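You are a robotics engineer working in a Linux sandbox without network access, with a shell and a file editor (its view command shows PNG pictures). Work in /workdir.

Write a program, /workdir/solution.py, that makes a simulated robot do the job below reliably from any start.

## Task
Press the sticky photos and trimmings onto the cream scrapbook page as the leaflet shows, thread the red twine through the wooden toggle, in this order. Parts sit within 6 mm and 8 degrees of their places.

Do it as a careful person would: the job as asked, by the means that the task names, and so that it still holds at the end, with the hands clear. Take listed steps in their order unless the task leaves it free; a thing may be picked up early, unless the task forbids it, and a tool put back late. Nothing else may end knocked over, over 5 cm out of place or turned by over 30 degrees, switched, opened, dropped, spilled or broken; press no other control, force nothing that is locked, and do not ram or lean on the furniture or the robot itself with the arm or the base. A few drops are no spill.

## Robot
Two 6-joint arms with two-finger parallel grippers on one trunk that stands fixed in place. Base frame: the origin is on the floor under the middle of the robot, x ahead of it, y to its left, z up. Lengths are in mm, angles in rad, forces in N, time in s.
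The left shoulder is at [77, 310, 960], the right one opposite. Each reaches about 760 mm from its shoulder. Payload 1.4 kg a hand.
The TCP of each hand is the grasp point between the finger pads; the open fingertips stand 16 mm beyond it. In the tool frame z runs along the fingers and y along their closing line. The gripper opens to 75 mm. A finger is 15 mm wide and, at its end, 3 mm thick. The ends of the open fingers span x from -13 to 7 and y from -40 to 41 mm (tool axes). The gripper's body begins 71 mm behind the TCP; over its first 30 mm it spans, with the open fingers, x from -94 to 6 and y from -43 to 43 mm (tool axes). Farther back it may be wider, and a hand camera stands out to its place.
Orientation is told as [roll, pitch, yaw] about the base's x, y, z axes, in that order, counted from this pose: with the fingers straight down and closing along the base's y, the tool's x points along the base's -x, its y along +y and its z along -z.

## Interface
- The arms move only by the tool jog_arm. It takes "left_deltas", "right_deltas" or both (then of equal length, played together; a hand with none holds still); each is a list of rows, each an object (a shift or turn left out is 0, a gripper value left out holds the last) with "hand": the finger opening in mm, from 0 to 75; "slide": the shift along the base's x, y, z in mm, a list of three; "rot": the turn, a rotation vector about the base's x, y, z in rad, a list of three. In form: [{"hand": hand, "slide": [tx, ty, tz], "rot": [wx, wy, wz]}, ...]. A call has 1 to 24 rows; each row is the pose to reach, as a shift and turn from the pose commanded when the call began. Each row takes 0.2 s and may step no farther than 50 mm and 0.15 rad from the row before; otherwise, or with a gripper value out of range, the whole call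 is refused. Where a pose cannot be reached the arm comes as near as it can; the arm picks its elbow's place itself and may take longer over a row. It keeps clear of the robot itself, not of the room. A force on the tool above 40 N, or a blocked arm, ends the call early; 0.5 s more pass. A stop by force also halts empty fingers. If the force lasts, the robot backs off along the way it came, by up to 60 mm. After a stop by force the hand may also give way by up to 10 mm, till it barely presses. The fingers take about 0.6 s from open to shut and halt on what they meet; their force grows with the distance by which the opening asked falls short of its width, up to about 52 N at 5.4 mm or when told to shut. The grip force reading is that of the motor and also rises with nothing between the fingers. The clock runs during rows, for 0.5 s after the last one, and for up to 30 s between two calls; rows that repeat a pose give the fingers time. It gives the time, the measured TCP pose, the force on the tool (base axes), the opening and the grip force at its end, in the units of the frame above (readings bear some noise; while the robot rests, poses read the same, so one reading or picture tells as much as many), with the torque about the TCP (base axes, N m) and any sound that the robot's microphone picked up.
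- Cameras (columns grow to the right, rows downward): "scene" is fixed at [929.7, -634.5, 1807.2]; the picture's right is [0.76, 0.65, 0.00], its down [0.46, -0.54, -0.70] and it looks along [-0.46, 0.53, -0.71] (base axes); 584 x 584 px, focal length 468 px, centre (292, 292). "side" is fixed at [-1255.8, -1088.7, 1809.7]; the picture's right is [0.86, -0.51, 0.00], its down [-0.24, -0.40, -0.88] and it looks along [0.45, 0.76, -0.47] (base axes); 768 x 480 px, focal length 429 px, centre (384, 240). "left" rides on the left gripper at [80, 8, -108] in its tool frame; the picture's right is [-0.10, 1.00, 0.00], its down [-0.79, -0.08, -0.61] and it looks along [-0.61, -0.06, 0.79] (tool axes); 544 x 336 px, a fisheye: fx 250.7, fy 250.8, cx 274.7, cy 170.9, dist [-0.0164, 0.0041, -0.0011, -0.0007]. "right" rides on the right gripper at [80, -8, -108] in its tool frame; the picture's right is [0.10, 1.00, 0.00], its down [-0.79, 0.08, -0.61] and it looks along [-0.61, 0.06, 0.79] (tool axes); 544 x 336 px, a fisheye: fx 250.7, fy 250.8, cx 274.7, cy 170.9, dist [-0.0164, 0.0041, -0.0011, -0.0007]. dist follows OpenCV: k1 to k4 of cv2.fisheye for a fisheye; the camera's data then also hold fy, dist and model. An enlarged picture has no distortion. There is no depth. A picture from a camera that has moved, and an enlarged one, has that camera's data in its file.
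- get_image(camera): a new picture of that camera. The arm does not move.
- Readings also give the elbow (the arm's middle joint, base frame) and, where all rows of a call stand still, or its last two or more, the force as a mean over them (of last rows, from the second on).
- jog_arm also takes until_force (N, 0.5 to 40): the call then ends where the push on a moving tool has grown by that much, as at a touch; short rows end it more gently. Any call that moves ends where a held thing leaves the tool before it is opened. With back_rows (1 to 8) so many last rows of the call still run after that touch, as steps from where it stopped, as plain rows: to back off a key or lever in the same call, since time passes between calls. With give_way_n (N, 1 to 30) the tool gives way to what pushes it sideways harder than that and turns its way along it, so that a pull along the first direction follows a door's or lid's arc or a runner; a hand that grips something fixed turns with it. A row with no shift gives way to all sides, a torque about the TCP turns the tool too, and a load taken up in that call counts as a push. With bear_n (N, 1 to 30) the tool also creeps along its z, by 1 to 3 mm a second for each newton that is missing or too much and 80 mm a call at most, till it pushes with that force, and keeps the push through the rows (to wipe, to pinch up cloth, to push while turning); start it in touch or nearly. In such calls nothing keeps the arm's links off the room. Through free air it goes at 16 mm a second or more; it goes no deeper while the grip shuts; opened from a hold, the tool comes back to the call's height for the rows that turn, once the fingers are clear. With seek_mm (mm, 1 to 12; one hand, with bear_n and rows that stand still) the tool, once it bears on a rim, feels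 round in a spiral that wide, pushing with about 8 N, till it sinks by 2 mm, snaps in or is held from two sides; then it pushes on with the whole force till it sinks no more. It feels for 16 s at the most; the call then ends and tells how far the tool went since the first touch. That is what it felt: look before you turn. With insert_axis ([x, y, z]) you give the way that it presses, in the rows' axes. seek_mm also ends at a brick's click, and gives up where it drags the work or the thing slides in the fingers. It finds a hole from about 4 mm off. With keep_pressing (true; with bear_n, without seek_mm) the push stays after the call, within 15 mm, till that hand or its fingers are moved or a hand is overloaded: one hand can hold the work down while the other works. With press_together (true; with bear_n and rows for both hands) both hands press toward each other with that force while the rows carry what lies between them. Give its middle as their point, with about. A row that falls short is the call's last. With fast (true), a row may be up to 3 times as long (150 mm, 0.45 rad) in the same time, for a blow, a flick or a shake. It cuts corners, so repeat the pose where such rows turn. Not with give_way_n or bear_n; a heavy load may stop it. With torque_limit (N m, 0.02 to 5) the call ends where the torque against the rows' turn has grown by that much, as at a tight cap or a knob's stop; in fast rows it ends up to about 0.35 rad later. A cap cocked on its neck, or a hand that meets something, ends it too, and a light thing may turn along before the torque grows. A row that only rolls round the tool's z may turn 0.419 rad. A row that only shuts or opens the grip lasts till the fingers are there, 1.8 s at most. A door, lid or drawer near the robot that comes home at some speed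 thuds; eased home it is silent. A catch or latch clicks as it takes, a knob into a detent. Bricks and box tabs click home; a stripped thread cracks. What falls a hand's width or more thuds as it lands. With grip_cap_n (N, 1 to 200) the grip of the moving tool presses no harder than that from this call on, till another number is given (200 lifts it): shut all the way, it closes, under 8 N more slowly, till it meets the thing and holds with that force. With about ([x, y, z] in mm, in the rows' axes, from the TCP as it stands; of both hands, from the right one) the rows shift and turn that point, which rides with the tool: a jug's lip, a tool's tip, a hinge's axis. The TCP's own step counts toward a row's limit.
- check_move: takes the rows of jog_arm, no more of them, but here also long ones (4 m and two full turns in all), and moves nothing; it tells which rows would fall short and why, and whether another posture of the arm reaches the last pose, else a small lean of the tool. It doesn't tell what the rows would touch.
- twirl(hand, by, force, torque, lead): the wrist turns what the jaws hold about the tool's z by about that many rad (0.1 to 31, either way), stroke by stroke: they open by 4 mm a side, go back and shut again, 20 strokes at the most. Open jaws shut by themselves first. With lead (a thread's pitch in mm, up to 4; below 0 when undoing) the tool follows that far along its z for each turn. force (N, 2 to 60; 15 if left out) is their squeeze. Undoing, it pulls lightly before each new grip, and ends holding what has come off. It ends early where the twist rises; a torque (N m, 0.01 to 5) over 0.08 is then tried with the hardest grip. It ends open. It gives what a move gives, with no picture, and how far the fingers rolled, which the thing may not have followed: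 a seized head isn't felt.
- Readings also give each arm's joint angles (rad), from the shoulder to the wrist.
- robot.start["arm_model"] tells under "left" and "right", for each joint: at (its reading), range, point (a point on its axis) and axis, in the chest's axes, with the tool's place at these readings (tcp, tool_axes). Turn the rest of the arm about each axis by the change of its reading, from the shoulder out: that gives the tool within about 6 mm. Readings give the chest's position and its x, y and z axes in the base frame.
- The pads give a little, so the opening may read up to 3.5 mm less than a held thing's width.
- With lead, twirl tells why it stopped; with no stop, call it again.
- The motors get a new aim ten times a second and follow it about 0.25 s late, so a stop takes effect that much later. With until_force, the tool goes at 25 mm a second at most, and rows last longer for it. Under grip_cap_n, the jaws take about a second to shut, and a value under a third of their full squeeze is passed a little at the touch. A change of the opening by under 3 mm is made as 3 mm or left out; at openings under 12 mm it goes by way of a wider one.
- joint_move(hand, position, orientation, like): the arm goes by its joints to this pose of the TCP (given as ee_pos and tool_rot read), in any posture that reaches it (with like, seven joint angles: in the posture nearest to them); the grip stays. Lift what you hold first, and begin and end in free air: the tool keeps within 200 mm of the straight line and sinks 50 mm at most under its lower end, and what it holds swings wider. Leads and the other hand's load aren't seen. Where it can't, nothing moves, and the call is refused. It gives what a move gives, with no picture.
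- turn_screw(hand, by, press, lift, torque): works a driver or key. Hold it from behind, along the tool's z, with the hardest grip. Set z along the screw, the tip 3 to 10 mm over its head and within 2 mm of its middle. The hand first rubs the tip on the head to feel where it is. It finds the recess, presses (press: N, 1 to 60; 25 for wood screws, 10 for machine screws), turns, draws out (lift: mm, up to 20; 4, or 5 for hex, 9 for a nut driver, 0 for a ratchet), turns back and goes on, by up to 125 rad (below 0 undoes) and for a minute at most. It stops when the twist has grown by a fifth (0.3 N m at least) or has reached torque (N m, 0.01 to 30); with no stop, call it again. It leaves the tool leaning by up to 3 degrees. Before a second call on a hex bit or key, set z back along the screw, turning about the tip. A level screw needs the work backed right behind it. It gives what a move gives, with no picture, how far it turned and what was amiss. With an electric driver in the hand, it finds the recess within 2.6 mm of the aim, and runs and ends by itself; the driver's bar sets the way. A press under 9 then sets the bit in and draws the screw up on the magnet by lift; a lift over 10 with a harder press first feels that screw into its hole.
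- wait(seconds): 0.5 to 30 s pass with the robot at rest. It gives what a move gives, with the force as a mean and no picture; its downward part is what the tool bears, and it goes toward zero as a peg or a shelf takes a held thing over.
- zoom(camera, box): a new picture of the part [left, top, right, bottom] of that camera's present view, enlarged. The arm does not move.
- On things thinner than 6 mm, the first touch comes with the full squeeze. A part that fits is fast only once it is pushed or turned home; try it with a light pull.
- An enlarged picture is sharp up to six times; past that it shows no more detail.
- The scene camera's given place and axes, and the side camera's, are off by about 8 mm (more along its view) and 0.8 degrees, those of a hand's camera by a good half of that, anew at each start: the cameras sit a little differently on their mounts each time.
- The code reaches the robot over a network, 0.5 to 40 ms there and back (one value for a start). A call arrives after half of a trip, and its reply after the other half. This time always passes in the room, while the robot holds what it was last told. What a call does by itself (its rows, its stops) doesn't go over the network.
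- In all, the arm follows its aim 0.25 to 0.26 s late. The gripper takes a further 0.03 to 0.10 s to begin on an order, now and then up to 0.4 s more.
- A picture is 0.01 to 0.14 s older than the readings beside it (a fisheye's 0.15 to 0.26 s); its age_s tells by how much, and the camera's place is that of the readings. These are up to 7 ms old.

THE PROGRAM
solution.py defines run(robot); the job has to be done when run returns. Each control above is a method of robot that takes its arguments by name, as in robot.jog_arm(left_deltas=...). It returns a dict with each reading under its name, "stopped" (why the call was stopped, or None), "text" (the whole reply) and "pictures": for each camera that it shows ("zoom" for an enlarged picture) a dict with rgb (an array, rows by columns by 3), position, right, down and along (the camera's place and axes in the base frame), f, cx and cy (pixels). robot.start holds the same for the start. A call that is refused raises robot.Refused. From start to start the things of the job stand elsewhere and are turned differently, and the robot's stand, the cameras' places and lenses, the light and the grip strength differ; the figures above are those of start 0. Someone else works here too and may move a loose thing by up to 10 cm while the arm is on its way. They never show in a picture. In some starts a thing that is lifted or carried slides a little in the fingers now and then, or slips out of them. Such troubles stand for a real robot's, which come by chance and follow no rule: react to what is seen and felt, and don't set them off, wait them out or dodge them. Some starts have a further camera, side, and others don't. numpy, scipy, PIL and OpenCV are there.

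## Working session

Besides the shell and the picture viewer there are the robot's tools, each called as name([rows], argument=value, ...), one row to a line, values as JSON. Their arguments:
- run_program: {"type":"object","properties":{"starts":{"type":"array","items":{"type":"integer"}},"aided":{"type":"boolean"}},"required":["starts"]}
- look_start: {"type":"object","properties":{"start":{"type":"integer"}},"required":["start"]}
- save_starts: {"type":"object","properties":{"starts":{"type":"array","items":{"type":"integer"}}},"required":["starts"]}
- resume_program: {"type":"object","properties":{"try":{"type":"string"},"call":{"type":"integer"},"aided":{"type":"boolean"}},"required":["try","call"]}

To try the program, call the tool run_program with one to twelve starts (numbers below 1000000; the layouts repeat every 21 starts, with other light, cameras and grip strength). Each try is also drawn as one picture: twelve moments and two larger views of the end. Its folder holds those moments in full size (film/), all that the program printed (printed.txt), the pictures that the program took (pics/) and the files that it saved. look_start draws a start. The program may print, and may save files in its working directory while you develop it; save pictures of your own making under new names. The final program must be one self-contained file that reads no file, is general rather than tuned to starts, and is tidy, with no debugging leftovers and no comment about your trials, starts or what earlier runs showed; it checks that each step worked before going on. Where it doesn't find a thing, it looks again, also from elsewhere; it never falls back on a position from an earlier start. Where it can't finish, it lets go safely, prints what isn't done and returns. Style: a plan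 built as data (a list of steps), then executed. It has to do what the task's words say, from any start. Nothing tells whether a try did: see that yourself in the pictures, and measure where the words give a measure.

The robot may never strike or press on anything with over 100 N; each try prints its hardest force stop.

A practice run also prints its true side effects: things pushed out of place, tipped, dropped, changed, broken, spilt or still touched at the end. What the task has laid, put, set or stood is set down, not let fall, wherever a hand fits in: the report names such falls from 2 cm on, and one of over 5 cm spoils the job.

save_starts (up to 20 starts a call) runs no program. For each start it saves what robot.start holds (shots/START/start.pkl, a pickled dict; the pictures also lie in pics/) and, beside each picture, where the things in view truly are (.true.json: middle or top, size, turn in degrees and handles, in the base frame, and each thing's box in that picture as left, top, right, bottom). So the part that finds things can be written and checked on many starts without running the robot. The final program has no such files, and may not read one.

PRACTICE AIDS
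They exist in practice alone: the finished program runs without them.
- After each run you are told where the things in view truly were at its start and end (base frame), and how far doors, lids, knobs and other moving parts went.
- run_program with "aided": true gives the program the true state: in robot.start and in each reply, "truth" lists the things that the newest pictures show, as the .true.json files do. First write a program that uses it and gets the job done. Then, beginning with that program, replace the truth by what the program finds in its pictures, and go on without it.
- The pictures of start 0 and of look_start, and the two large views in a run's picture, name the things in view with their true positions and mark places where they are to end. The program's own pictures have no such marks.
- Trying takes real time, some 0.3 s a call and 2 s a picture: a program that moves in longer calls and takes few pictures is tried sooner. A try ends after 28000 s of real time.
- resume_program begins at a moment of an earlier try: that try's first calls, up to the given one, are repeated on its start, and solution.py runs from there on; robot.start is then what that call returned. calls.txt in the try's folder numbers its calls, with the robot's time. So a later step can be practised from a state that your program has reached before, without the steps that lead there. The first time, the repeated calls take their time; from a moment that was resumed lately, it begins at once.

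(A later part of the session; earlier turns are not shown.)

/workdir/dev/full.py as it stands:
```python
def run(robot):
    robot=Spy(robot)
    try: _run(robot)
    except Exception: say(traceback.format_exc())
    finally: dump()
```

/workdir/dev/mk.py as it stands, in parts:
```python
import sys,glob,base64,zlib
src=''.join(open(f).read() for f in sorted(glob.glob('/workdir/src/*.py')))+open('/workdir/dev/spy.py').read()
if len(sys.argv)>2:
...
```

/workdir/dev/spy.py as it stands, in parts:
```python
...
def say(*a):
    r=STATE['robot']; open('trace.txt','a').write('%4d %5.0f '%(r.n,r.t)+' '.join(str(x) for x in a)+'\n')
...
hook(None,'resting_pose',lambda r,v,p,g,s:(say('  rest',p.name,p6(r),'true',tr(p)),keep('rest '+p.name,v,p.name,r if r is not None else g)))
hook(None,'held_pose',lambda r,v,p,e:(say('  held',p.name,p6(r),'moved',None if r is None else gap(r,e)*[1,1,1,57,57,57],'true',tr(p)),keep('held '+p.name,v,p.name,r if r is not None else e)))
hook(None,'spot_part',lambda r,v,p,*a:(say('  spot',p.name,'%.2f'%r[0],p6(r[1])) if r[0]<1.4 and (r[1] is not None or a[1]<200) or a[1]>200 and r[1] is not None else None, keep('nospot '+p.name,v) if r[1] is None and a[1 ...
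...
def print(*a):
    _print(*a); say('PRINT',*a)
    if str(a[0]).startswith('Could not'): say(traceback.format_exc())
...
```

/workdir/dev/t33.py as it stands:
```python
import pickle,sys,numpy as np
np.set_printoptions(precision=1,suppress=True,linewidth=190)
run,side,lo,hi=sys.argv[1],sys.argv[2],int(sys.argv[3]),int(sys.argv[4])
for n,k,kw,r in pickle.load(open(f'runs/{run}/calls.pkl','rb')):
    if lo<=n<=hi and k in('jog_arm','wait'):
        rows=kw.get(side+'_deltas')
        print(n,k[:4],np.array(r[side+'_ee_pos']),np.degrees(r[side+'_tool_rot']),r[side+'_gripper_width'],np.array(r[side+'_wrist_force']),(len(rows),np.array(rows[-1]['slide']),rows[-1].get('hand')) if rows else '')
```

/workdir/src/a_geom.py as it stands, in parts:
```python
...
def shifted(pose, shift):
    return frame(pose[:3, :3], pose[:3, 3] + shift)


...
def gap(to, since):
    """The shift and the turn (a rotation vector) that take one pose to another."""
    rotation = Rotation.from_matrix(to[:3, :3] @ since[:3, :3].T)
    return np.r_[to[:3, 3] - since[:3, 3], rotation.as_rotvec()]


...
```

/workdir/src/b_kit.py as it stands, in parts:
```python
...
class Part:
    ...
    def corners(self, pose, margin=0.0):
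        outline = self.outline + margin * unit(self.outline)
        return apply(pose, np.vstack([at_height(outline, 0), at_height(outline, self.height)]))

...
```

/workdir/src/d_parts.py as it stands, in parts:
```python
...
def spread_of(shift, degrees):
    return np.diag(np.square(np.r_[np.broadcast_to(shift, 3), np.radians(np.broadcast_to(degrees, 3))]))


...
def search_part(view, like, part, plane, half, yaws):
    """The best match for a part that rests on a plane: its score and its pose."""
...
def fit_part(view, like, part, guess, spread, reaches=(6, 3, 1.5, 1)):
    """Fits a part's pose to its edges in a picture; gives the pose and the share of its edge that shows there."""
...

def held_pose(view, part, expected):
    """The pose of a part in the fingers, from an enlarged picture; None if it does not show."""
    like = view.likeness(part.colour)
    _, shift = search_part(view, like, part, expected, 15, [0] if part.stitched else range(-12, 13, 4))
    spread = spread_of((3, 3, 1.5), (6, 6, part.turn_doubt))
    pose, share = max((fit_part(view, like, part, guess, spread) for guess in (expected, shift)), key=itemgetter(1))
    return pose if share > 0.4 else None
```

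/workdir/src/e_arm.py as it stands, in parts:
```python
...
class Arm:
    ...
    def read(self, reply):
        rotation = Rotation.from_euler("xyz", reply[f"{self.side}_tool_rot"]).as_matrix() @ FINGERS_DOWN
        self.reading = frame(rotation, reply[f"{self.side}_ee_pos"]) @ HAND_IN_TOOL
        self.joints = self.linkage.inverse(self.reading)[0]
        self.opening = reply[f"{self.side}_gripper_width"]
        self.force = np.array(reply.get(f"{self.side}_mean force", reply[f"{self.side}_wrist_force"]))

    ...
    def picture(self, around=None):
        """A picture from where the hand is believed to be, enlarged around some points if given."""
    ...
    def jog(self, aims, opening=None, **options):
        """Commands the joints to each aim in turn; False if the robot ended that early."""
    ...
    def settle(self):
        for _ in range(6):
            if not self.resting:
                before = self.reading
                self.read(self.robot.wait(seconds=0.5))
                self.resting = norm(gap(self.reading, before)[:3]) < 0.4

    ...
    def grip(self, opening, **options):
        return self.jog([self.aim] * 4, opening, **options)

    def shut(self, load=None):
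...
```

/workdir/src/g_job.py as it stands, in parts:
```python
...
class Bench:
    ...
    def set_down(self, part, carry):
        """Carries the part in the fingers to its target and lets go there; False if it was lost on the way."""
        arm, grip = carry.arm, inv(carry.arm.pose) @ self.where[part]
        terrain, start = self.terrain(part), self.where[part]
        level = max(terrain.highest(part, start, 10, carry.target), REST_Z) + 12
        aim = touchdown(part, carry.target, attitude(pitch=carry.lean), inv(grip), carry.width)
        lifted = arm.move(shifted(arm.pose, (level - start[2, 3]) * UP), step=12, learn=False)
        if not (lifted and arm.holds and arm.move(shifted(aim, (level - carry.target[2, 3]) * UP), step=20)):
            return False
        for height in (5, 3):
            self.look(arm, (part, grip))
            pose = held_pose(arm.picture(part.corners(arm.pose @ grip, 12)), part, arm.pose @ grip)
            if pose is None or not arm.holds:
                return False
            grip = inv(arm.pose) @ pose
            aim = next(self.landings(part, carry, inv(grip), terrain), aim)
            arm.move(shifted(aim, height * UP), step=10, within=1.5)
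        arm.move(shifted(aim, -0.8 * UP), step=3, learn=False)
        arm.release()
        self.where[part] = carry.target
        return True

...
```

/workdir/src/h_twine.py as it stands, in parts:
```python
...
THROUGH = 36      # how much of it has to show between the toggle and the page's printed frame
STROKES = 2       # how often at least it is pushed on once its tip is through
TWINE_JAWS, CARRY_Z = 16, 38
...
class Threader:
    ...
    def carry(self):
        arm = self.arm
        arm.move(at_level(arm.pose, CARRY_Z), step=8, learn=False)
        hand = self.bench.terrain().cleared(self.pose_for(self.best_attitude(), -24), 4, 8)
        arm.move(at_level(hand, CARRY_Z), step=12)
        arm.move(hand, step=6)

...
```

View /workdir/pics/s.png

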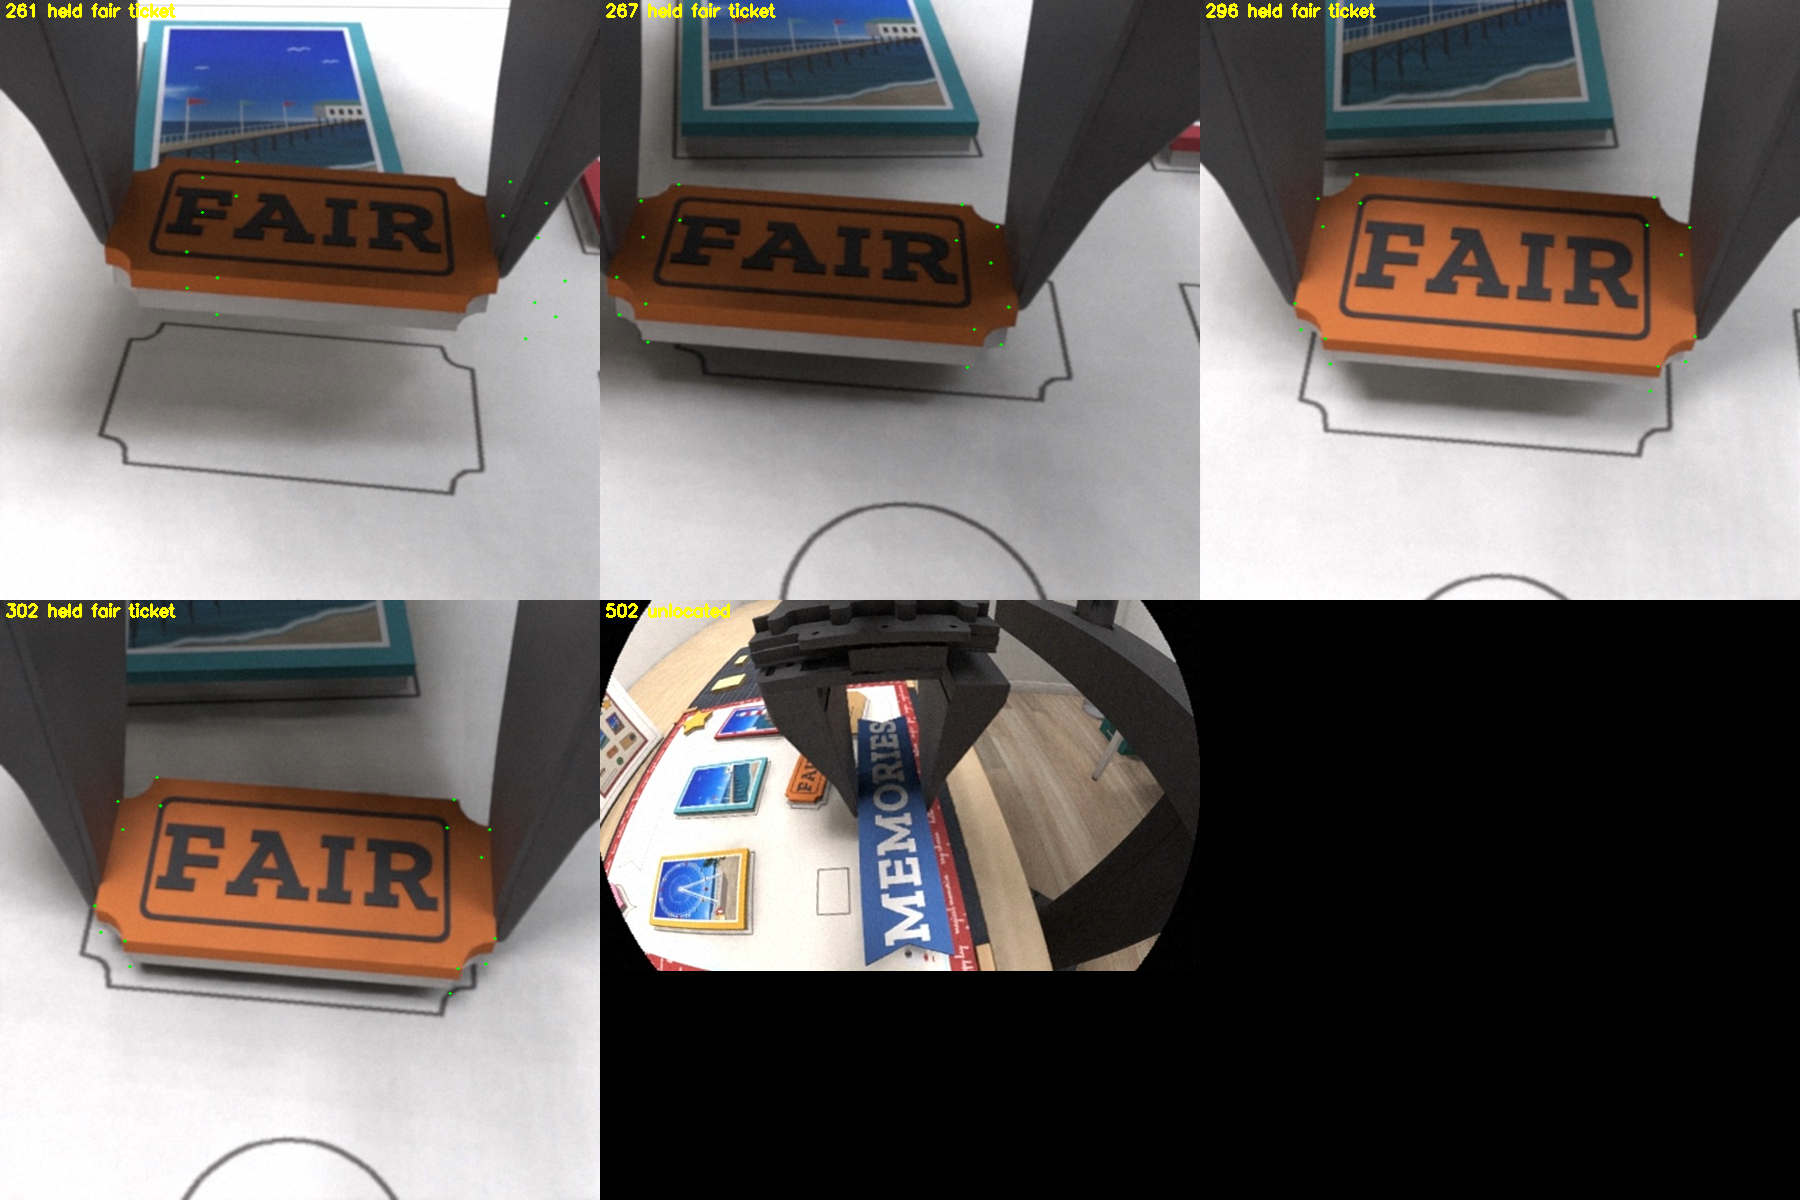

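```bash
cd /workdir; python dev/t33.py 035_start18 right 246 258; grep -h "pick True" runs/035_*/trace.txt | sed -E 's/.*miss \[(.*)\]/\1/' | python -c "
import sys,numpy as np
A=np.array([l.split() for l in sys.stdin],float); print(len(A)); print(np.percentile(A,[0,2,10,50,90,98,100],axis=0).round(1).T)"
```

```text
246 jog_ [ 605.9 -431.4  788.4] [ -2.4 -20.5   3.1] 68.3 [-4.5  1.   0. ] (2, array([ -6.9,   0.4, -21.6]), None)
247 wait [ 606.1 -431.3  788.5] [ -2.4 -20.5   3.1] 68.3 [-2.9  1.   0.1] 
248 jog_ [ 609.  -431.4  783.4] [ -2.5 -21.    3.2] 68.3 [ 1.  -0.4  0.6] (3, array([ 2.4,  0.6, -7. ]), None)
249 wait [ 608.9 -431.3  783.1] [ -2.5 -21.    3.2] 68.3 [ 0.5 -0.1  0.4] 
250 jog_ [ 605.4 -431.   778.5] [ -2.2 -20.1   3.1] 68.3 [0.7 0.2 0.7] (2, array([-3.2, -0. , -1.7]), None)
251 wait [ 605.4 -431.   778.4] [ -2.2 -20.1   3.1] 68.3 [-0.6  0.7  1.1] 
252 jog_ [ 608.3 -430.9  783. ] [ -2.4 -20.7   3.2] 68.3 [-1.7 -0.4 -0.9] (2, array([ 8.3, -1.1, 18. ]), None)
253 wait [ 608.4 -430.9  783.2] [ -2.4 -20.7   3.2] 68.3 [-1.4  0.2 -0.8] 
254 jog_ [ 608.3 -431.4  782. ] [ -2.5 -20.8   3.2] 68.3 [ 1.1 -0.8  0.3] (2, array([-1.1, -0.8, -1.4]), None)
255 wait [ 608.3 -431.4  781.8] [ -2.4 -20.8   3.2] 68.3 [0.7 0.9 0.2] 
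256 jog_ [ 610.7 -432.4  785.7] [ -2.6 -21.2   3.1] 53.2 [ 2.  -0.7 -0.4] (4, array([ 0.,  0., -0.]), 0.0)
257 jog_ [ 618.2 -434.5  812.7] [ -3.2 -22.9   3.3] 53.2 [ 0.   0.3 -0.1] (3, array([ 3.9, -0.2, 20.8]), None)
258 jog_ [ 436.7 -116.9  799.3] [ -1.3 -22.   -4.8] 53.2 [ 0.5 -0.7  0.1] (20, array([-182.,  314.,  -12.]), None)
148
[[-2.8 -2.  -1.3 -0.   1.2  2.2  3.7]
 [-2.6 -2.2 -0.9 -0.1  0.8  1.4  1.7]
 [-6.1 -4.5 -3.1 -1.   0.8  2.6  4.5]]
```

```bash
cd /workdir; python - <<'E'
def sub(f,a,b):
    s=open('src/'+f).read(); assert s.count(a)==1,(f,a,s.count(a)); open('src/'+f,'w').write(s.replace(a,b))
sub('e_arm.py','''        return self.jog([self.aim] * 4, opening, **options)
''','''        """Works the fingers with each joint commanded to where it stands, so that the hand does not creep."""
        self.settle()
        return self.jog([np.clip(self.joints + self.droop, *self.linkage.limits.T)] * 4, opening, **options)
''')
sub('d_parts.py','''def held_pose(view, part, expected):
    """The pose of a part in the fingers, from an enlarged picture; None if it does not show."""
''','''def held_pose(view, part, expected, closing):
    """The pose of a part in fingers that close along a line, from an enlarged picture; None if it does not show."""
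''')
sub('d_parts.py','''    _, shift = search_part(view, like, part, expected, 15, [0] if part.stitched else range(-12, 13, 4))
    spread = spread_of((3, 3, 1.5), (6, 6, part.turn_doubt))
    pose, share = max((fit_part(view, like, part, guess, spread) for guess in (expected, shift)), key=itemgetter(1))
''','''    _, slid = search_part(view, like, part, expected, 15, [0] if part.stitched else range(-12, 13, 4))
    slid = shifted(slid, closing * (closing @ gap(expected, slid)[:3]))
    spread = spread_of(2, (6, 6, part.turn_doubt))
    spread[:3, :3] -= 3 * np.outer(closing, closing)
    pose, share = max((fit_part(view, like, part, guess, spread) for guess in (expected, slid)), key=itemgetter(1))
''')
sub('g_job.py','''        arm, grip = carry.arm, inv(carry.arm.pose) @ self.where[part]
        terrain, start = self.terrain(part), self.where[part]
''','''        arm, terrain, start = carry.arm, self.terrain(part), self.where[part]
        grip = inv(arm.pose) @ start
        grip = shifted(grip, (0, -(grip @ carry.hand)[1, 3], 0))    # the fingers have centred it
''')
sub('g_job.py','''            pose = held_pose(arm.picture(part.corners(arm.pose @ grip, 12)), part, arm.pose @ grip)
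''','''            pose = held_pose(arm.picture(part.corners(arm.pose @ grip, 12)), part, arm.pose @ grip, arm.pose[:3, 1])
''')
sub('h_twine.py','STROKES = 2 ','STROKES = 4 ')
s=open('dev/spy.py').read().replace("lambda r,v,p,e:(say('  held'","lambda r,v,p,e,c:(say('  held'"); open('dev/spy.py','w').write(s)
E
python dev/mk.py dev/full.py
```

```text
92904
```

run_program(starts=[10,16,21,22,23,24,27,30,33,36], aided=true)

```text
start 10: the program ran to its end; ended at 787 s after 744 calls; force stops 0; side effects: none; picture: runs/037_start10/film.png
truly, at the start (base frame, mm): big wheel photo middle [545.0, 145.0, 766.0], turned -90.0 degrees; pier photo middle [545.0, -285.0, 766.0], turned -90.0 degrees; lighthouse photo middle [545.0, 240.0, 766.0], turned -90.0 degrees; title banner middle [450.0, 200.0, 766.0], turned -90.0 degrees; journaling tag middle [355.0, -370.0, 766.0], turned -90.0 degrees; fair ticket middle [560.0, -380.0, 766.0], turned -90.0 degrees; pink heart middle [484.0, -375.0, 766.0], turned -90.0 degrees; yellow star middle [442.0, -285.0, 766.0], turned -90.0 degrees; stitched green button middle [355.0, -275.0, 766.0], turned -90.0 degrees; stitched blue button middle [370.0, 240.0, 766.0], turned -90.0 degrees; wooden toggle middle [370.0, 150.0, 772.0], turned -90.0 degrees; red twine middle [562.0, 412.0, 745.0]; scrapbook page middle [445.0, -70.0, 755.0], turned -90.0 degrees; black project board middle [445.0, -70.0, 751.0], turned -90.0 degrees; page leaflet middle [734.0, -77.0, 873.0], turned -91.0 degrees
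truly, at the end (base frame, mm): big wheel photo middle [460.0, 20.0, 760.0], turned -84.0 degrees; pier photo middle [468.0, -70.0, 759.0], turned -90.0 degrees; lighthouse photo middle [459.0, -162.0, 759.0], turned -96.0 degrees; title banner middle [550.0, -69.0, 759.0], turned -90.0 degrees; journaling tag middle [361.0, -159.0, 759.0], turned -98.0 degrees; fair ticket middle [383.0, -71.0, 759.0], turned -98.0 degrees; pink heart middle [552.0, 47.0, 759.0], turned -78.0 degrees; yellow star middle [553.0, -185.0, 759.0], turned -90.0 degrees; stitched green button middle [335.0, -69.0, 760.0], turned -90.0 degrees; stitched blue button middle [358.0, -177.0, 767.0], turned -94.0 degrees; wooden toggle middle [364.0, 18.0, 766.0], turned -90.0 degrees; red twine middle [396.0, 38.0, 761.0]
The page is finished and the twine is threaded.

start 16: the program ran to its end; ended at 1122 s after 1082 calls; force stops 0; side effects: none; picture: runs/037_start16/film.png
truly, at the start (base frame, mm): big wheel photo middle [595.0, 95.0, 766.0], turned -90.0 degrees; pier photo middle [595.0, -335.0, 766.0], turned -90.0 degrees; lighthouse photo middle [595.0, 190.0, 766.0], turned -90.0 degrees; title banner middle [500.0, 150.0, 766.0], turned -90.0 degrees; journaling tag middle [405.0, -420.0, 766.0], turned -90.0 degrees; fair ticket middle [610.0, -430.0, 766.0], turned -90.0 degrees; pink heart middle [534.0, -425.0, 766.0], turned -90.0 degrees; yellow star middle [492.0, -335.0, 766.0], turned -90.0 degrees; stitched green button middle [405.0, -325.0, 766.0], turned -90.0 degrees; stitched blue button middle [420.0, 190.0, 766.0], turned -90.0 degrees; wooden toggle middle [420.0, 100.0, 772.0], turned -90.0 degrees; red twine middle [612.0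, 362.0, 745.0]
truly, at the end (base frame, mm): big wheel photo middle [507.0, -27.0, 759.0], turned -84.0 degrees; pier photo middle [518.0, -119.0, 760.0], turned -90.0 degrees; lighthouse photo middle [511.0, -213.0, 759.0], turned -96.0 degrees; title banner middle [603.0, -120.0, 759.0], turned -90.0 degrees; journaling tag middle [411.0, -207.0, 760.0], turned -98.0 degrees; fair ticket middle [433.0, -122.0, 759.0], turned -97.0 degrees; pink heart middle [603.0, -4.0, 759.0], turned -78.0 degrees; yellow star middle [605.0, -234.0, 759.0], turned -90.0 degrees; stitched green button middle [384.0, -120.0, 760.0], turned -90.0 degrees; stitched blue button middle [410.0, -224.0, 767.0], turned -95.0 degrees; wooden toggle middle [414.0, -32.0, 766.0], turned -90.0 degrees; red twine middle [423.0, -13.0, 762.0]; scrapbook page middle [495.0, -120.0, 755.0], turned -90.0 degrees; black project board middle [495.0, -120.0, 751.0], turned -90.0 degrees
The page is finished and the twine is threaded.

start 21: the simulator could not run this start; take another

start 22: the program ran to its end; ended at 510 s after 474 calls; force stops 0; side effects: none; picture: runs/037_start22/film.png
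truly, at the start (base frame, mm): big wheel photo middle [595.0, 45.0, 766.0], turned -90.0 degrees; pier photo middle [595.0, -385.0, 766.0], turned -90.0 degrees; lighthouse photo middle [595.0, 140.0, 766.0], turned -90.0 degrees; title banner middle [500.0, 100.0, 766.0], turned -90.0 degrees; journaling tag middle [405.0, -470.0, 766.0], turned -90.0 degrees; fair ticket middle [610.0, -480.0, 766.0], turned -90.0 degrees; pink heart middle [534.0, -475.0, 766.0], turned -90.0 degrees; yellow star middle [492.0, -385.0, 766.0], turned -90.0 degrees; stitched green button middle [405.0, -375.0, 766.0], turned -90.0 degrees; stitched blue button middle [420.0, 140.0, 766.0], turned -90.0 degrees; wooden toggle middle [420.0, 50.0, 772.0], turned -90.0 degrees; red twine middle [612.0, 312.0, 745.0]
truly, at the end (base frame, mm): big wheel photo middle [508.0, -79.0, 759.0], turned -84.0 degrees; pier photo middle [518.0, -170.0, 759.0], turned -90.0 degrees; lighthouse photo middle [508.0, -261.0, 759.0], turned -96.0 degrees; title banner middle [602.0, -168.0, 759.0], turned -90.0 degrees; journaling tag middle [411.0, -257.0, 760.0], turned -98.0 degrees; fair ticket middle [432.0, -171.0, 760.0], turned -98.0 degrees; pink heart middle [603.0, -53.0, 760.0], turned -78.0 degrees; yellow star middle [603.0, -285.0, 759.0], turned -90.0 degrees; stitched green button middle [405.0, -375.0, 766.0], turned -90.0 degrees; stitched blue button middle [420.0, 140.0, 766.0], turned -90.0 degrees; wooden toggle middle [420.0, 50.0, 772.0], turned -90.0 degrees; red twine middle [612.0, 312.0, 745.0]; scrapbook page middle [495.0, -170.0, 755.0], turned -90.0 degrees; black project board middle [495.0, -170.0, 751.0], turned -90.0 degrees
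Could not press the title banner onto the page: the way is out of the right arm's reach
Could not press the title banner onto the page: the way is out of the right arm's reach
Could not press the title banner onto the page: the way is out of the right arm's reach
Not done: press the title banner onto the page; press the wooden toggle onto the page; press the blue button onto the page; press the green button onto the page; check the page before threading; take the twine; put the twine's tip through the toggle; feed the twine through the toggle; check the finished page; check the twine; take the hands away

start 23: the program ran to its end; ended at 661 s after 635 calls; force stops 0; side effects: none; picture: runs/037_start23/film.png
truly, at the start (base frame, mm): big wheel photo middle [545.0, 95.0, 766.0], turned -90.0 degrees; pier photo middle [545.0, -335.0, 766.0], turned -90.0 degrees; lighthouse photo middle [545.0, 190.0, 766.0], turned -90.0 degrees; title banner middle [450.0, 150.0, 766.0], turned -90.0 degrees; journaling tag middle [355.0, -420.0, 766.0], turned -90.0 degrees; fair ticket middle [560.0, -430.0, 766.0], turned -90.0 degrees; pink heart middle [484.0, -425.0, 766.0], turned -90.0 degrees; yellow star middle [442.0, -335.0, 766.0], turned -90.0 degrees; stitched green button middle [355.0, -325.0, 766.0], turned -90.0 degrees; stitched blue button middle [370.0, 190.0, 766.0], turned -90.0 degrees; wooden toggle middle [370.0, 100.0, 772.0], turned -90.0 degrees; red twine middle [562.0, 362.0, 745.0]; scrapbook page middle [445.0, -120.0, 755.0], turned -90.0 degrees; black project board middle [445.0, -120.0, 751.0], turned -90.0 degrees
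truly, at the end (base frame, mm): big wheel photo middle [468.0, -68.0, 759.0], turned -91.0 degrees; pier photo middle [466.0, -122.0, 759.0], turned -91.0 degrees; lighthouse photo middle [459.0, -212.0, 760.0], turned -96.0 degrees; title banner middle [553.0, -121.0, 759.0], turned -90.0 degrees; journaling tag middle [360.0, -208.0, 759.0], turned -98.0 degrees; fair ticket middle [382.0, -123.0, 759.0], turned -98.0 degrees; pink heart middle [553.0, -4.0, 759.0], turned -78.0 degrees; yellow star middle [552.0, -235.0, 759.0], turned -90.0 degrees; stitched green button middle [335.0, -120.0, 760.0], turned -90.0 degrees; stitched blue button middle [359.0, -225.0, 767.0], turned -94.0 degrees; wooden toggle middle [364.0, -34.0, 766.0], turned -90.0 degrees; red twine middle [562.0, 362.0, 745.0]; scrapbook page middle [444.0, -120.0, 755.0], turned -90.0 degrees; black project board middle [445.0, -120.0, 751.0], turned -90.0 degrees
Could not check the page before threading: no hand brings it to its place
Could not check the page before threading: no hand brings it to its place
Could not check the page before threading: no hand brings it to its place
Not done: check the page before threading; take the twine; put the twine's tip through the toggle; feed the twine through the toggle; check the finished page; check the twine; take the hands away

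start 24: the program ran to its end; ended at 947 s after 915 calls; force stops 0; side effects: none; picture: runs/037_start24/film.png
truly, at the start (base frame, mm): big wheel photo middle [595.0, 45.0, 766.0], turned -90.0 degrees; pier photo middle [595.0, -385.0, 766.0], turned -90.0 degrees; lighthouse photo middle [595.0, 140.0, 766.0], turned -90.0 degrees; title banner middle [500.0, 100.0, 766.0], turned -90.0 degrees; journaling tag middle [405.0, -470.0, 766.0], turned -90.0 degrees; fair ticket middle [610.0, -480.0, 766.0], turned -90.0 degrees; pink heart middle [534.0, -475.0, 766.0], turned -90.0 degrees; yellow star middle [492.0, -385.0, 766.0], turned -90.0 degrees; stitched green button middle [405.0, -375.0, 766.0], turned -90.0 degrees; stitched blue button middle [420.0, 140.0, 766.0], turned -90.0 degrees; wooden toggle middle [420.0, 50.0, 772.0], turned -90.0 degrees; red twine middle [612.0, 312.0, 745.0]; scrapbook page middle [495.0, -170.0, 755.0], turned -90.0 degrees; black project board middle [495.0, -170.0, 751.0], turned -90.0 degrees
truly, at the end (base frame, mm): big wheel photo middle [509.0, -76.0, 759.0], turned -84.0 degrees; pier photo middle [517.0, -170.0, 759.0], turned -90.0 degrees; lighthouse photo middle [508.0, -262.0, 760.0], turned -96.0 degrees; title banner middle [601.0, -170.0, 759.0], turned -90.0 degrees; journaling tag middle [410.0, -257.0, 759.0], turned -98.0 degrees; fair ticket middle [433.0, -170.0, 759.0], turned -98.0 degrees; pink heart middle [601.0, -53.0, 759.0], turned -78.0 degrees; yellow star middle [604.0, -286.0, 759.0], turned -90.0 degrees; stitched green button middle [384.0, -170.0, 760.0], turned -90.0 degrees; stitched blue button middle [408.0, -276.0, 767.0], turned -95.0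 degrees; wooden toggle middle [414.0, -81.0, 766.0], turned -91.0 degrees; red twine middle [428.0, -54.0, 762.0]; scrapbook page middle [495.0, -170.0, 755.0], turned -90.0 degrees; black project board middle [495.0, -170.0, 751.0], turned -90.0 degrees
Could not put the twine's tip through the toggle: the twine's tip does not go through the toggle
The page is finished and the twine is threaded.

start 27: the program ran to its end; ended at 748 s after 728 calls; force stops 0; side effects: none; picture: runs/037_start27/film.png
truly, at the start (base frame, mm): big wheel photo middle [545.0, -5.0, 766.0], turned -90.0 degrees; pier photo middle [545.0, -435.0, 766.0], turned -90.0 degrees; lighthouse photo middle [545.0, 90.0, 766.0], turned -90.0 degrees; title banner middle [450.0, 50.0, 766.0], turned -90.0 degrees; journaling tag middle [355.0, -520.0, 766.0], turned -90.0 degrees; fair ticket middle [560.0, -530.0, 766.0], turned -90.0 degrees; pink heart middle [484.0, -525.0, 766.0], turned -90.0 degrees; yellow star middle [443.0, -435.0, 766.0], turned -90.0 degrees; stitched green button middle [355.0, -425.0, 766.0], turned -90.0 degrees; stitched blue button middle [370.0, 90.0, 766.0], turned -90.0 degrees; wooden toggle middle [370.0, 0.0, 772.0], turned -90.0 degrees; red twine middle [562.0, 262.0, 745.0]; scrapbook page middle [445.0, -220.0, 755.0], turned -90.0 degrees; black project board middle [445.0, -220.0, 751.0], turned -90.0 degrees
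truly, at the end (base frame, mm): big wheel photo middle [461.0, -128.0, 759.0], turned -84.0 degrees; pier photo middle [468.0, -220.0, 759.0], turned -90.0 degrees; lighthouse photo middle [457.0, -312.0, 759.0], turned -96.0 degrees; title banner middle [550.0, -219.0, 759.0], turned -90.0 degrees; journaling tag middle [361.0, -307.0, 759.0], turned -98.0 degrees; fair ticket middle [381.0, -221.0, 760.0], turned -98.0 degrees; pink heart middle [551.0, -103.0, 760.0], turned -78.0 degrees; yellow star middle [553.0, -335.0, 760.0], turned -90.0 degrees; stitched green button middle [334.0, -220.0, 760.0], turned -90.0 degrees; stitched blue button middle [359.0, -324.0, 767.0], turned -94.0 degrees; wooden toggle middle [364.0, -132.0, 766.0], turned -90.0 degrees; red twine middle [439.0, -155.0, 762.0]; scrapbook page middle [445.0, -219.0, 755.0], turned -90.0 degrees; black project board middle [445.0, -220.0, 751.0], turned -90.0 degrees
Could not put the twine's tip through the toggle: the twine's tip does not go through the toggle
Could not put the twine's tip through the toggle: the twine's tip does not go through the toggle
Could not put the twine's tip through the toggle: the twine's tip does not go through the toggle
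Not done: put the twine's tip through the toggle; feed the twine through the toggle; check the finished page; check the twine; take the hands away

start 30: the program ran to its end; ended at 787 s after 730 calls; force stops 0; side effects: none; picture: runs/037_start30/film.png
truly, at the start (base frame, mm): big wheel photo middle [545.0, 145.0, 766.0], turned -90.0 degrees; pier photo middle [545.0, -285.0, 766.0], turned -90.0 degrees; lighthouse photo middle [545.0, 240.0, 766.0], turned -90.0 degrees; title banner middle [450.0, 200.0, 766.0], turned -90.0 degrees; journaling tag middle [355.0, -370.0, 766.0], turned -90.0 degrees; fair ticket middle [560.0, -380.0, 766.0], turned -90.0 degrees; pink heart middle [484.0, -375.0, 766.0], turned -90.0 degrees; yellow star middle [442.0, -285.0, 766.0], turned -90.0 degrees; stitched green button middle [355.0, -275.0, 766.0], turned -90.0 degrees; stitched blue button middle [370.0, 240.0, 766.0], turned -90.0 degrees; wooden toggle middle [370.0, 150.0, 772.0], turned -90.0 degrees; red twine middle [562.0, 412.0, 745.0]; scrapbook page middle [445.0, -70.0, 755.0], turned -90.0 degrees; black project board middle [445.0, -70.0, 751.0], turned -90.0 degrees
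truly, at the end (base frame, mm): big wheel photo middle [458.0, 21.0, 759.0], turned -84.0 degrees; pier photo middle [468.0, -69.0, 759.0], turned -90.0 degrees; lighthouse photo middle [459.0, -162.0, 759.0], turned -96.0 degrees; title banner middle [550.0, -68.0, 759.0], turned -90.0 degrees; journaling tag middle [362.0, -157.0, 759.0], turned -98.0 degrees; fair ticket middle [383.0, -69.0, 759.0], turned -97.0 degrees; pink heart middle [552.0, 47.0, 759.0], turned -78.0 degrees; yellow star middle [552.0, -187.0, 760.0], turned -90.0 degrees; stitched green button middle [334.0, -71.0, 760.0], turned -90.0 degrees; stitched blue button middle [359.0, -176.0, 767.0], turned -94.0 degrees; wooden toggle middle [363.0, 17.0, 766.0], turned -90.0 degrees; red twine middle [368.0, 37.0, 761.0]
The page is finished and the twine is threaded.

start 33: the program ran to its end; ended at 1108 s after 974 calls; force stops 1, the hardest at 40 N; side effects: none; picture: runs/037_start33/film.png
truly, at the start (base frame, mm): big wheel photo middle [595.0, 45.0, 766.0], turned -90.0 degrees; pier photo middle [595.0, -385.0, 766.0], turned -90.0 degrees; lighthouse photo middle [595.0, 140.0, 766.0], turned -90.0 degrees; title banner middle [500.0, 100.0, 766.0], turned -90.0 degrees; journaling tag middle [405.0, -470.0, 766.0], turned -90.0 degrees; fair ticket middle [610.0, -480.0, 766.0], turned -90.0 degrees; pink heart middle [534.0, -475.0, 766.0], turned -90.0 degrees; yellow star middle [492.0, -385.0, 766.0], turned -90.0 degrees; stitched green button middle [405.0, -375.0, 766.0], turned -90.0 degrees; stitched blue button middle [420.0, 140.0, 766.0], turned -90.0 degrees; wooden toggle middle [420.0, 50.0, 772.0], turned -90.0 degrees; red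 twine middle [612.0, 312.0, 745.0]; scrapbook page middle [495.0, -170.0, 755.0], turned -90.0 degrees; black project board middle [495.0, -170.0, 751.0], turned -90.0 degrees
truly, at the end (base frame, mm): big wheel photo middle [508.0, -79.0, 760.0], turned -84.0 degrees; pier photo middle [519.0, -170.0, 759.0], turned -90.0 degrees; lighthouse photo middle [510.0, -262.0, 760.0], turned -96.0 degrees; title banner middle [601.0, -171.0, 759.0], turned -90.0 degrees; journaling tag middle [410.0, -257.0, 759.0], turned -98.0 degrees; fair ticket middle [432.0, -173.0, 759.0], turned -99.0 degrees; pink heart middle [602.0, -54.0, 759.0], turned -78.0 degrees; yellow star middle [606.0, -286.0, 759.0], turned -90.0 degrees; stitched green button middle [405.0, -375.0, 766.0], turned -90.0 degrees; stitched blue button middle [420.0, 140.0, 766.0], turned -90.0 degrees; wooden toggle middle [423.0, -83.0, 762.0], turned -89.0 degrees; red twine middle [612.0, 312.0, 745.0]; scrapbook page middle [495.0, -170.0, 755.0], turned -90.0 degrees; black project board middle [495.0, -170.0, 751.0], turned -90.0 degrees
Could not press the wooden toggle onto the page: no hand brings it to its place
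Could not press the wooden toggle onto the page: no hand brings it to its place
Could not press the wooden toggle onto the page: the wooden toggle does not stay in its place
Not done: press the wooden toggle onto the page; press the blue button onto the page; press the green button onto the page; check the page before threading; take the twine; put the twine's tip through the toggle; feed the twine through the toggle; check the finished page; check the twine; take the hands away

start 36: the program ran to its end; ended at 842 s after 802 calls; force stops 0; side effects: none; picture: runs/037_start36/film.png
truly, at the start (base frame, mm): big wheel photo middle [545.0, 195.0, 766.0], turned -90.0 degrees; pier photo middle [545.0, -235.0, 766.0], turned -90.0 degrees; lighthouse photo middle [545.0, 290.0, 766.0], turned -90.0 degrees; title banner middle [450.0, 250.0, 766.0], turned -90.0 degrees; journaling tag middle [355.0, -320.0, 766.0], turned -90.0 degrees; fair ticket middle [560.0, -330.0, 766.0], turned -90.0 degrees; pink heart middle [484.0, -325.0, 766.0], turned -90.0 degrees; yellow star middle [442.0, -235.0, 766.0], turned -90.0 degrees; stitched green button middle [355.0, -225.0, 766.0], turned -90.0 degrees; stitched blue button middle [370.0, 290.0, 766.0], turned -90.0 degrees; wooden toggle middle [370.0, 200.0, 772.0], turned -90.0 degrees; red twine middle [562.0, 462.0, 745.0]; scrapbook page middle [445.0, -20.0, 755.0], turned -90.0 degrees; black project board middle [445.0, -20.0, 751.0], turned -90.0 degrees
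truly, at the end (base frame, mm): big wheel photo middle [458.0, 71.0, 759.0], turned -84.0 degrees; pier photo middle [467.0, -20.0, 759.0], turned -90.0 degrees; lighthouse photo middle [460.0, -113.0, 759.0], turned -96.0 degrees; title banner middle [550.0, -19.0, 759.0], turned -90.0 degrees; journaling tag middle [362.0, -108.0, 760.0], turned -98.0 degrees; fair ticket middle [381.0, -21.0, 759.0], turned -98.0 degrees; pink heart middle [551.0, 97.0, 760.0], turned -78.0 degrees; yellow star middle [553.0, -136.0, 759.0], turned -90.0 degrees; stitched green button middle [335.0, -19.0, 760.0], turned -90.0 degrees; stitched blue button middle [358.0, -128.0, 767.0], turned -94.0 degrees; wooden toggle middle [366.0, 67.0, 766.0], turned -90.0 degrees; red twine middle [372.0, 94.0, 759.0]
The page is finished and the twine is threaded.
```

```bash
cd /workdir && ls && wc -l src/*.py && ls runs | tail -20 && ls dev
```

```text
dev
pics
runs
shots
solution.py
src
src_bak1
src_bak2
start0
  119 src/a_geom.py
  123 src/b_kit.py
  223 src/c_view.py
  118 src/d_parts.py
   88 src/d_twine.py
  330 src/e_arm.py
  119 src/f_plan.py
  257 src/g_job.py
  271 src/h_twine.py
   53 src/i_run.py
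 1701 total
035_start13
035_start14
035_start16
035_start17
035_start18
035_start19
035_start28
035_start8
035_start9
036_start28
037_start10
037_start16
037_start21
037_start22
037_start23
037_start24
037_start27
037_start30
037_start33
037_start36
base.py
cur.py
e1.py
e2.py
e3.py
fitpage.py
full.py
kin.py
lib.py
mk.py
mont.py
mosaic.py
mosaic2.py
poses.pkl
reach.py
replay.py
sheet.py
show.py
spy.py
t1.py
t10.py
t11.py
t12.py
t13.py
t14.py
t15.py
t16.py
t17.py
t18.py
t19.py
t2.py
t20.py
t21.py
t22.py
t23.py
t24.py
t25.py
t26.py
t27.py
t28.py
t29.py
t3.py
t30.py
t31.py
t32.py
t33.py
t34.py
t35.py
t36.py
t37.py
t4.py
t5.py
t6.py
t7.py
t8.py
t9.py
vis.py
x1.py
x2.py
x3.py
x4.py
x5.py
x6.py
x7.py
x8.py
x_survey.py
```

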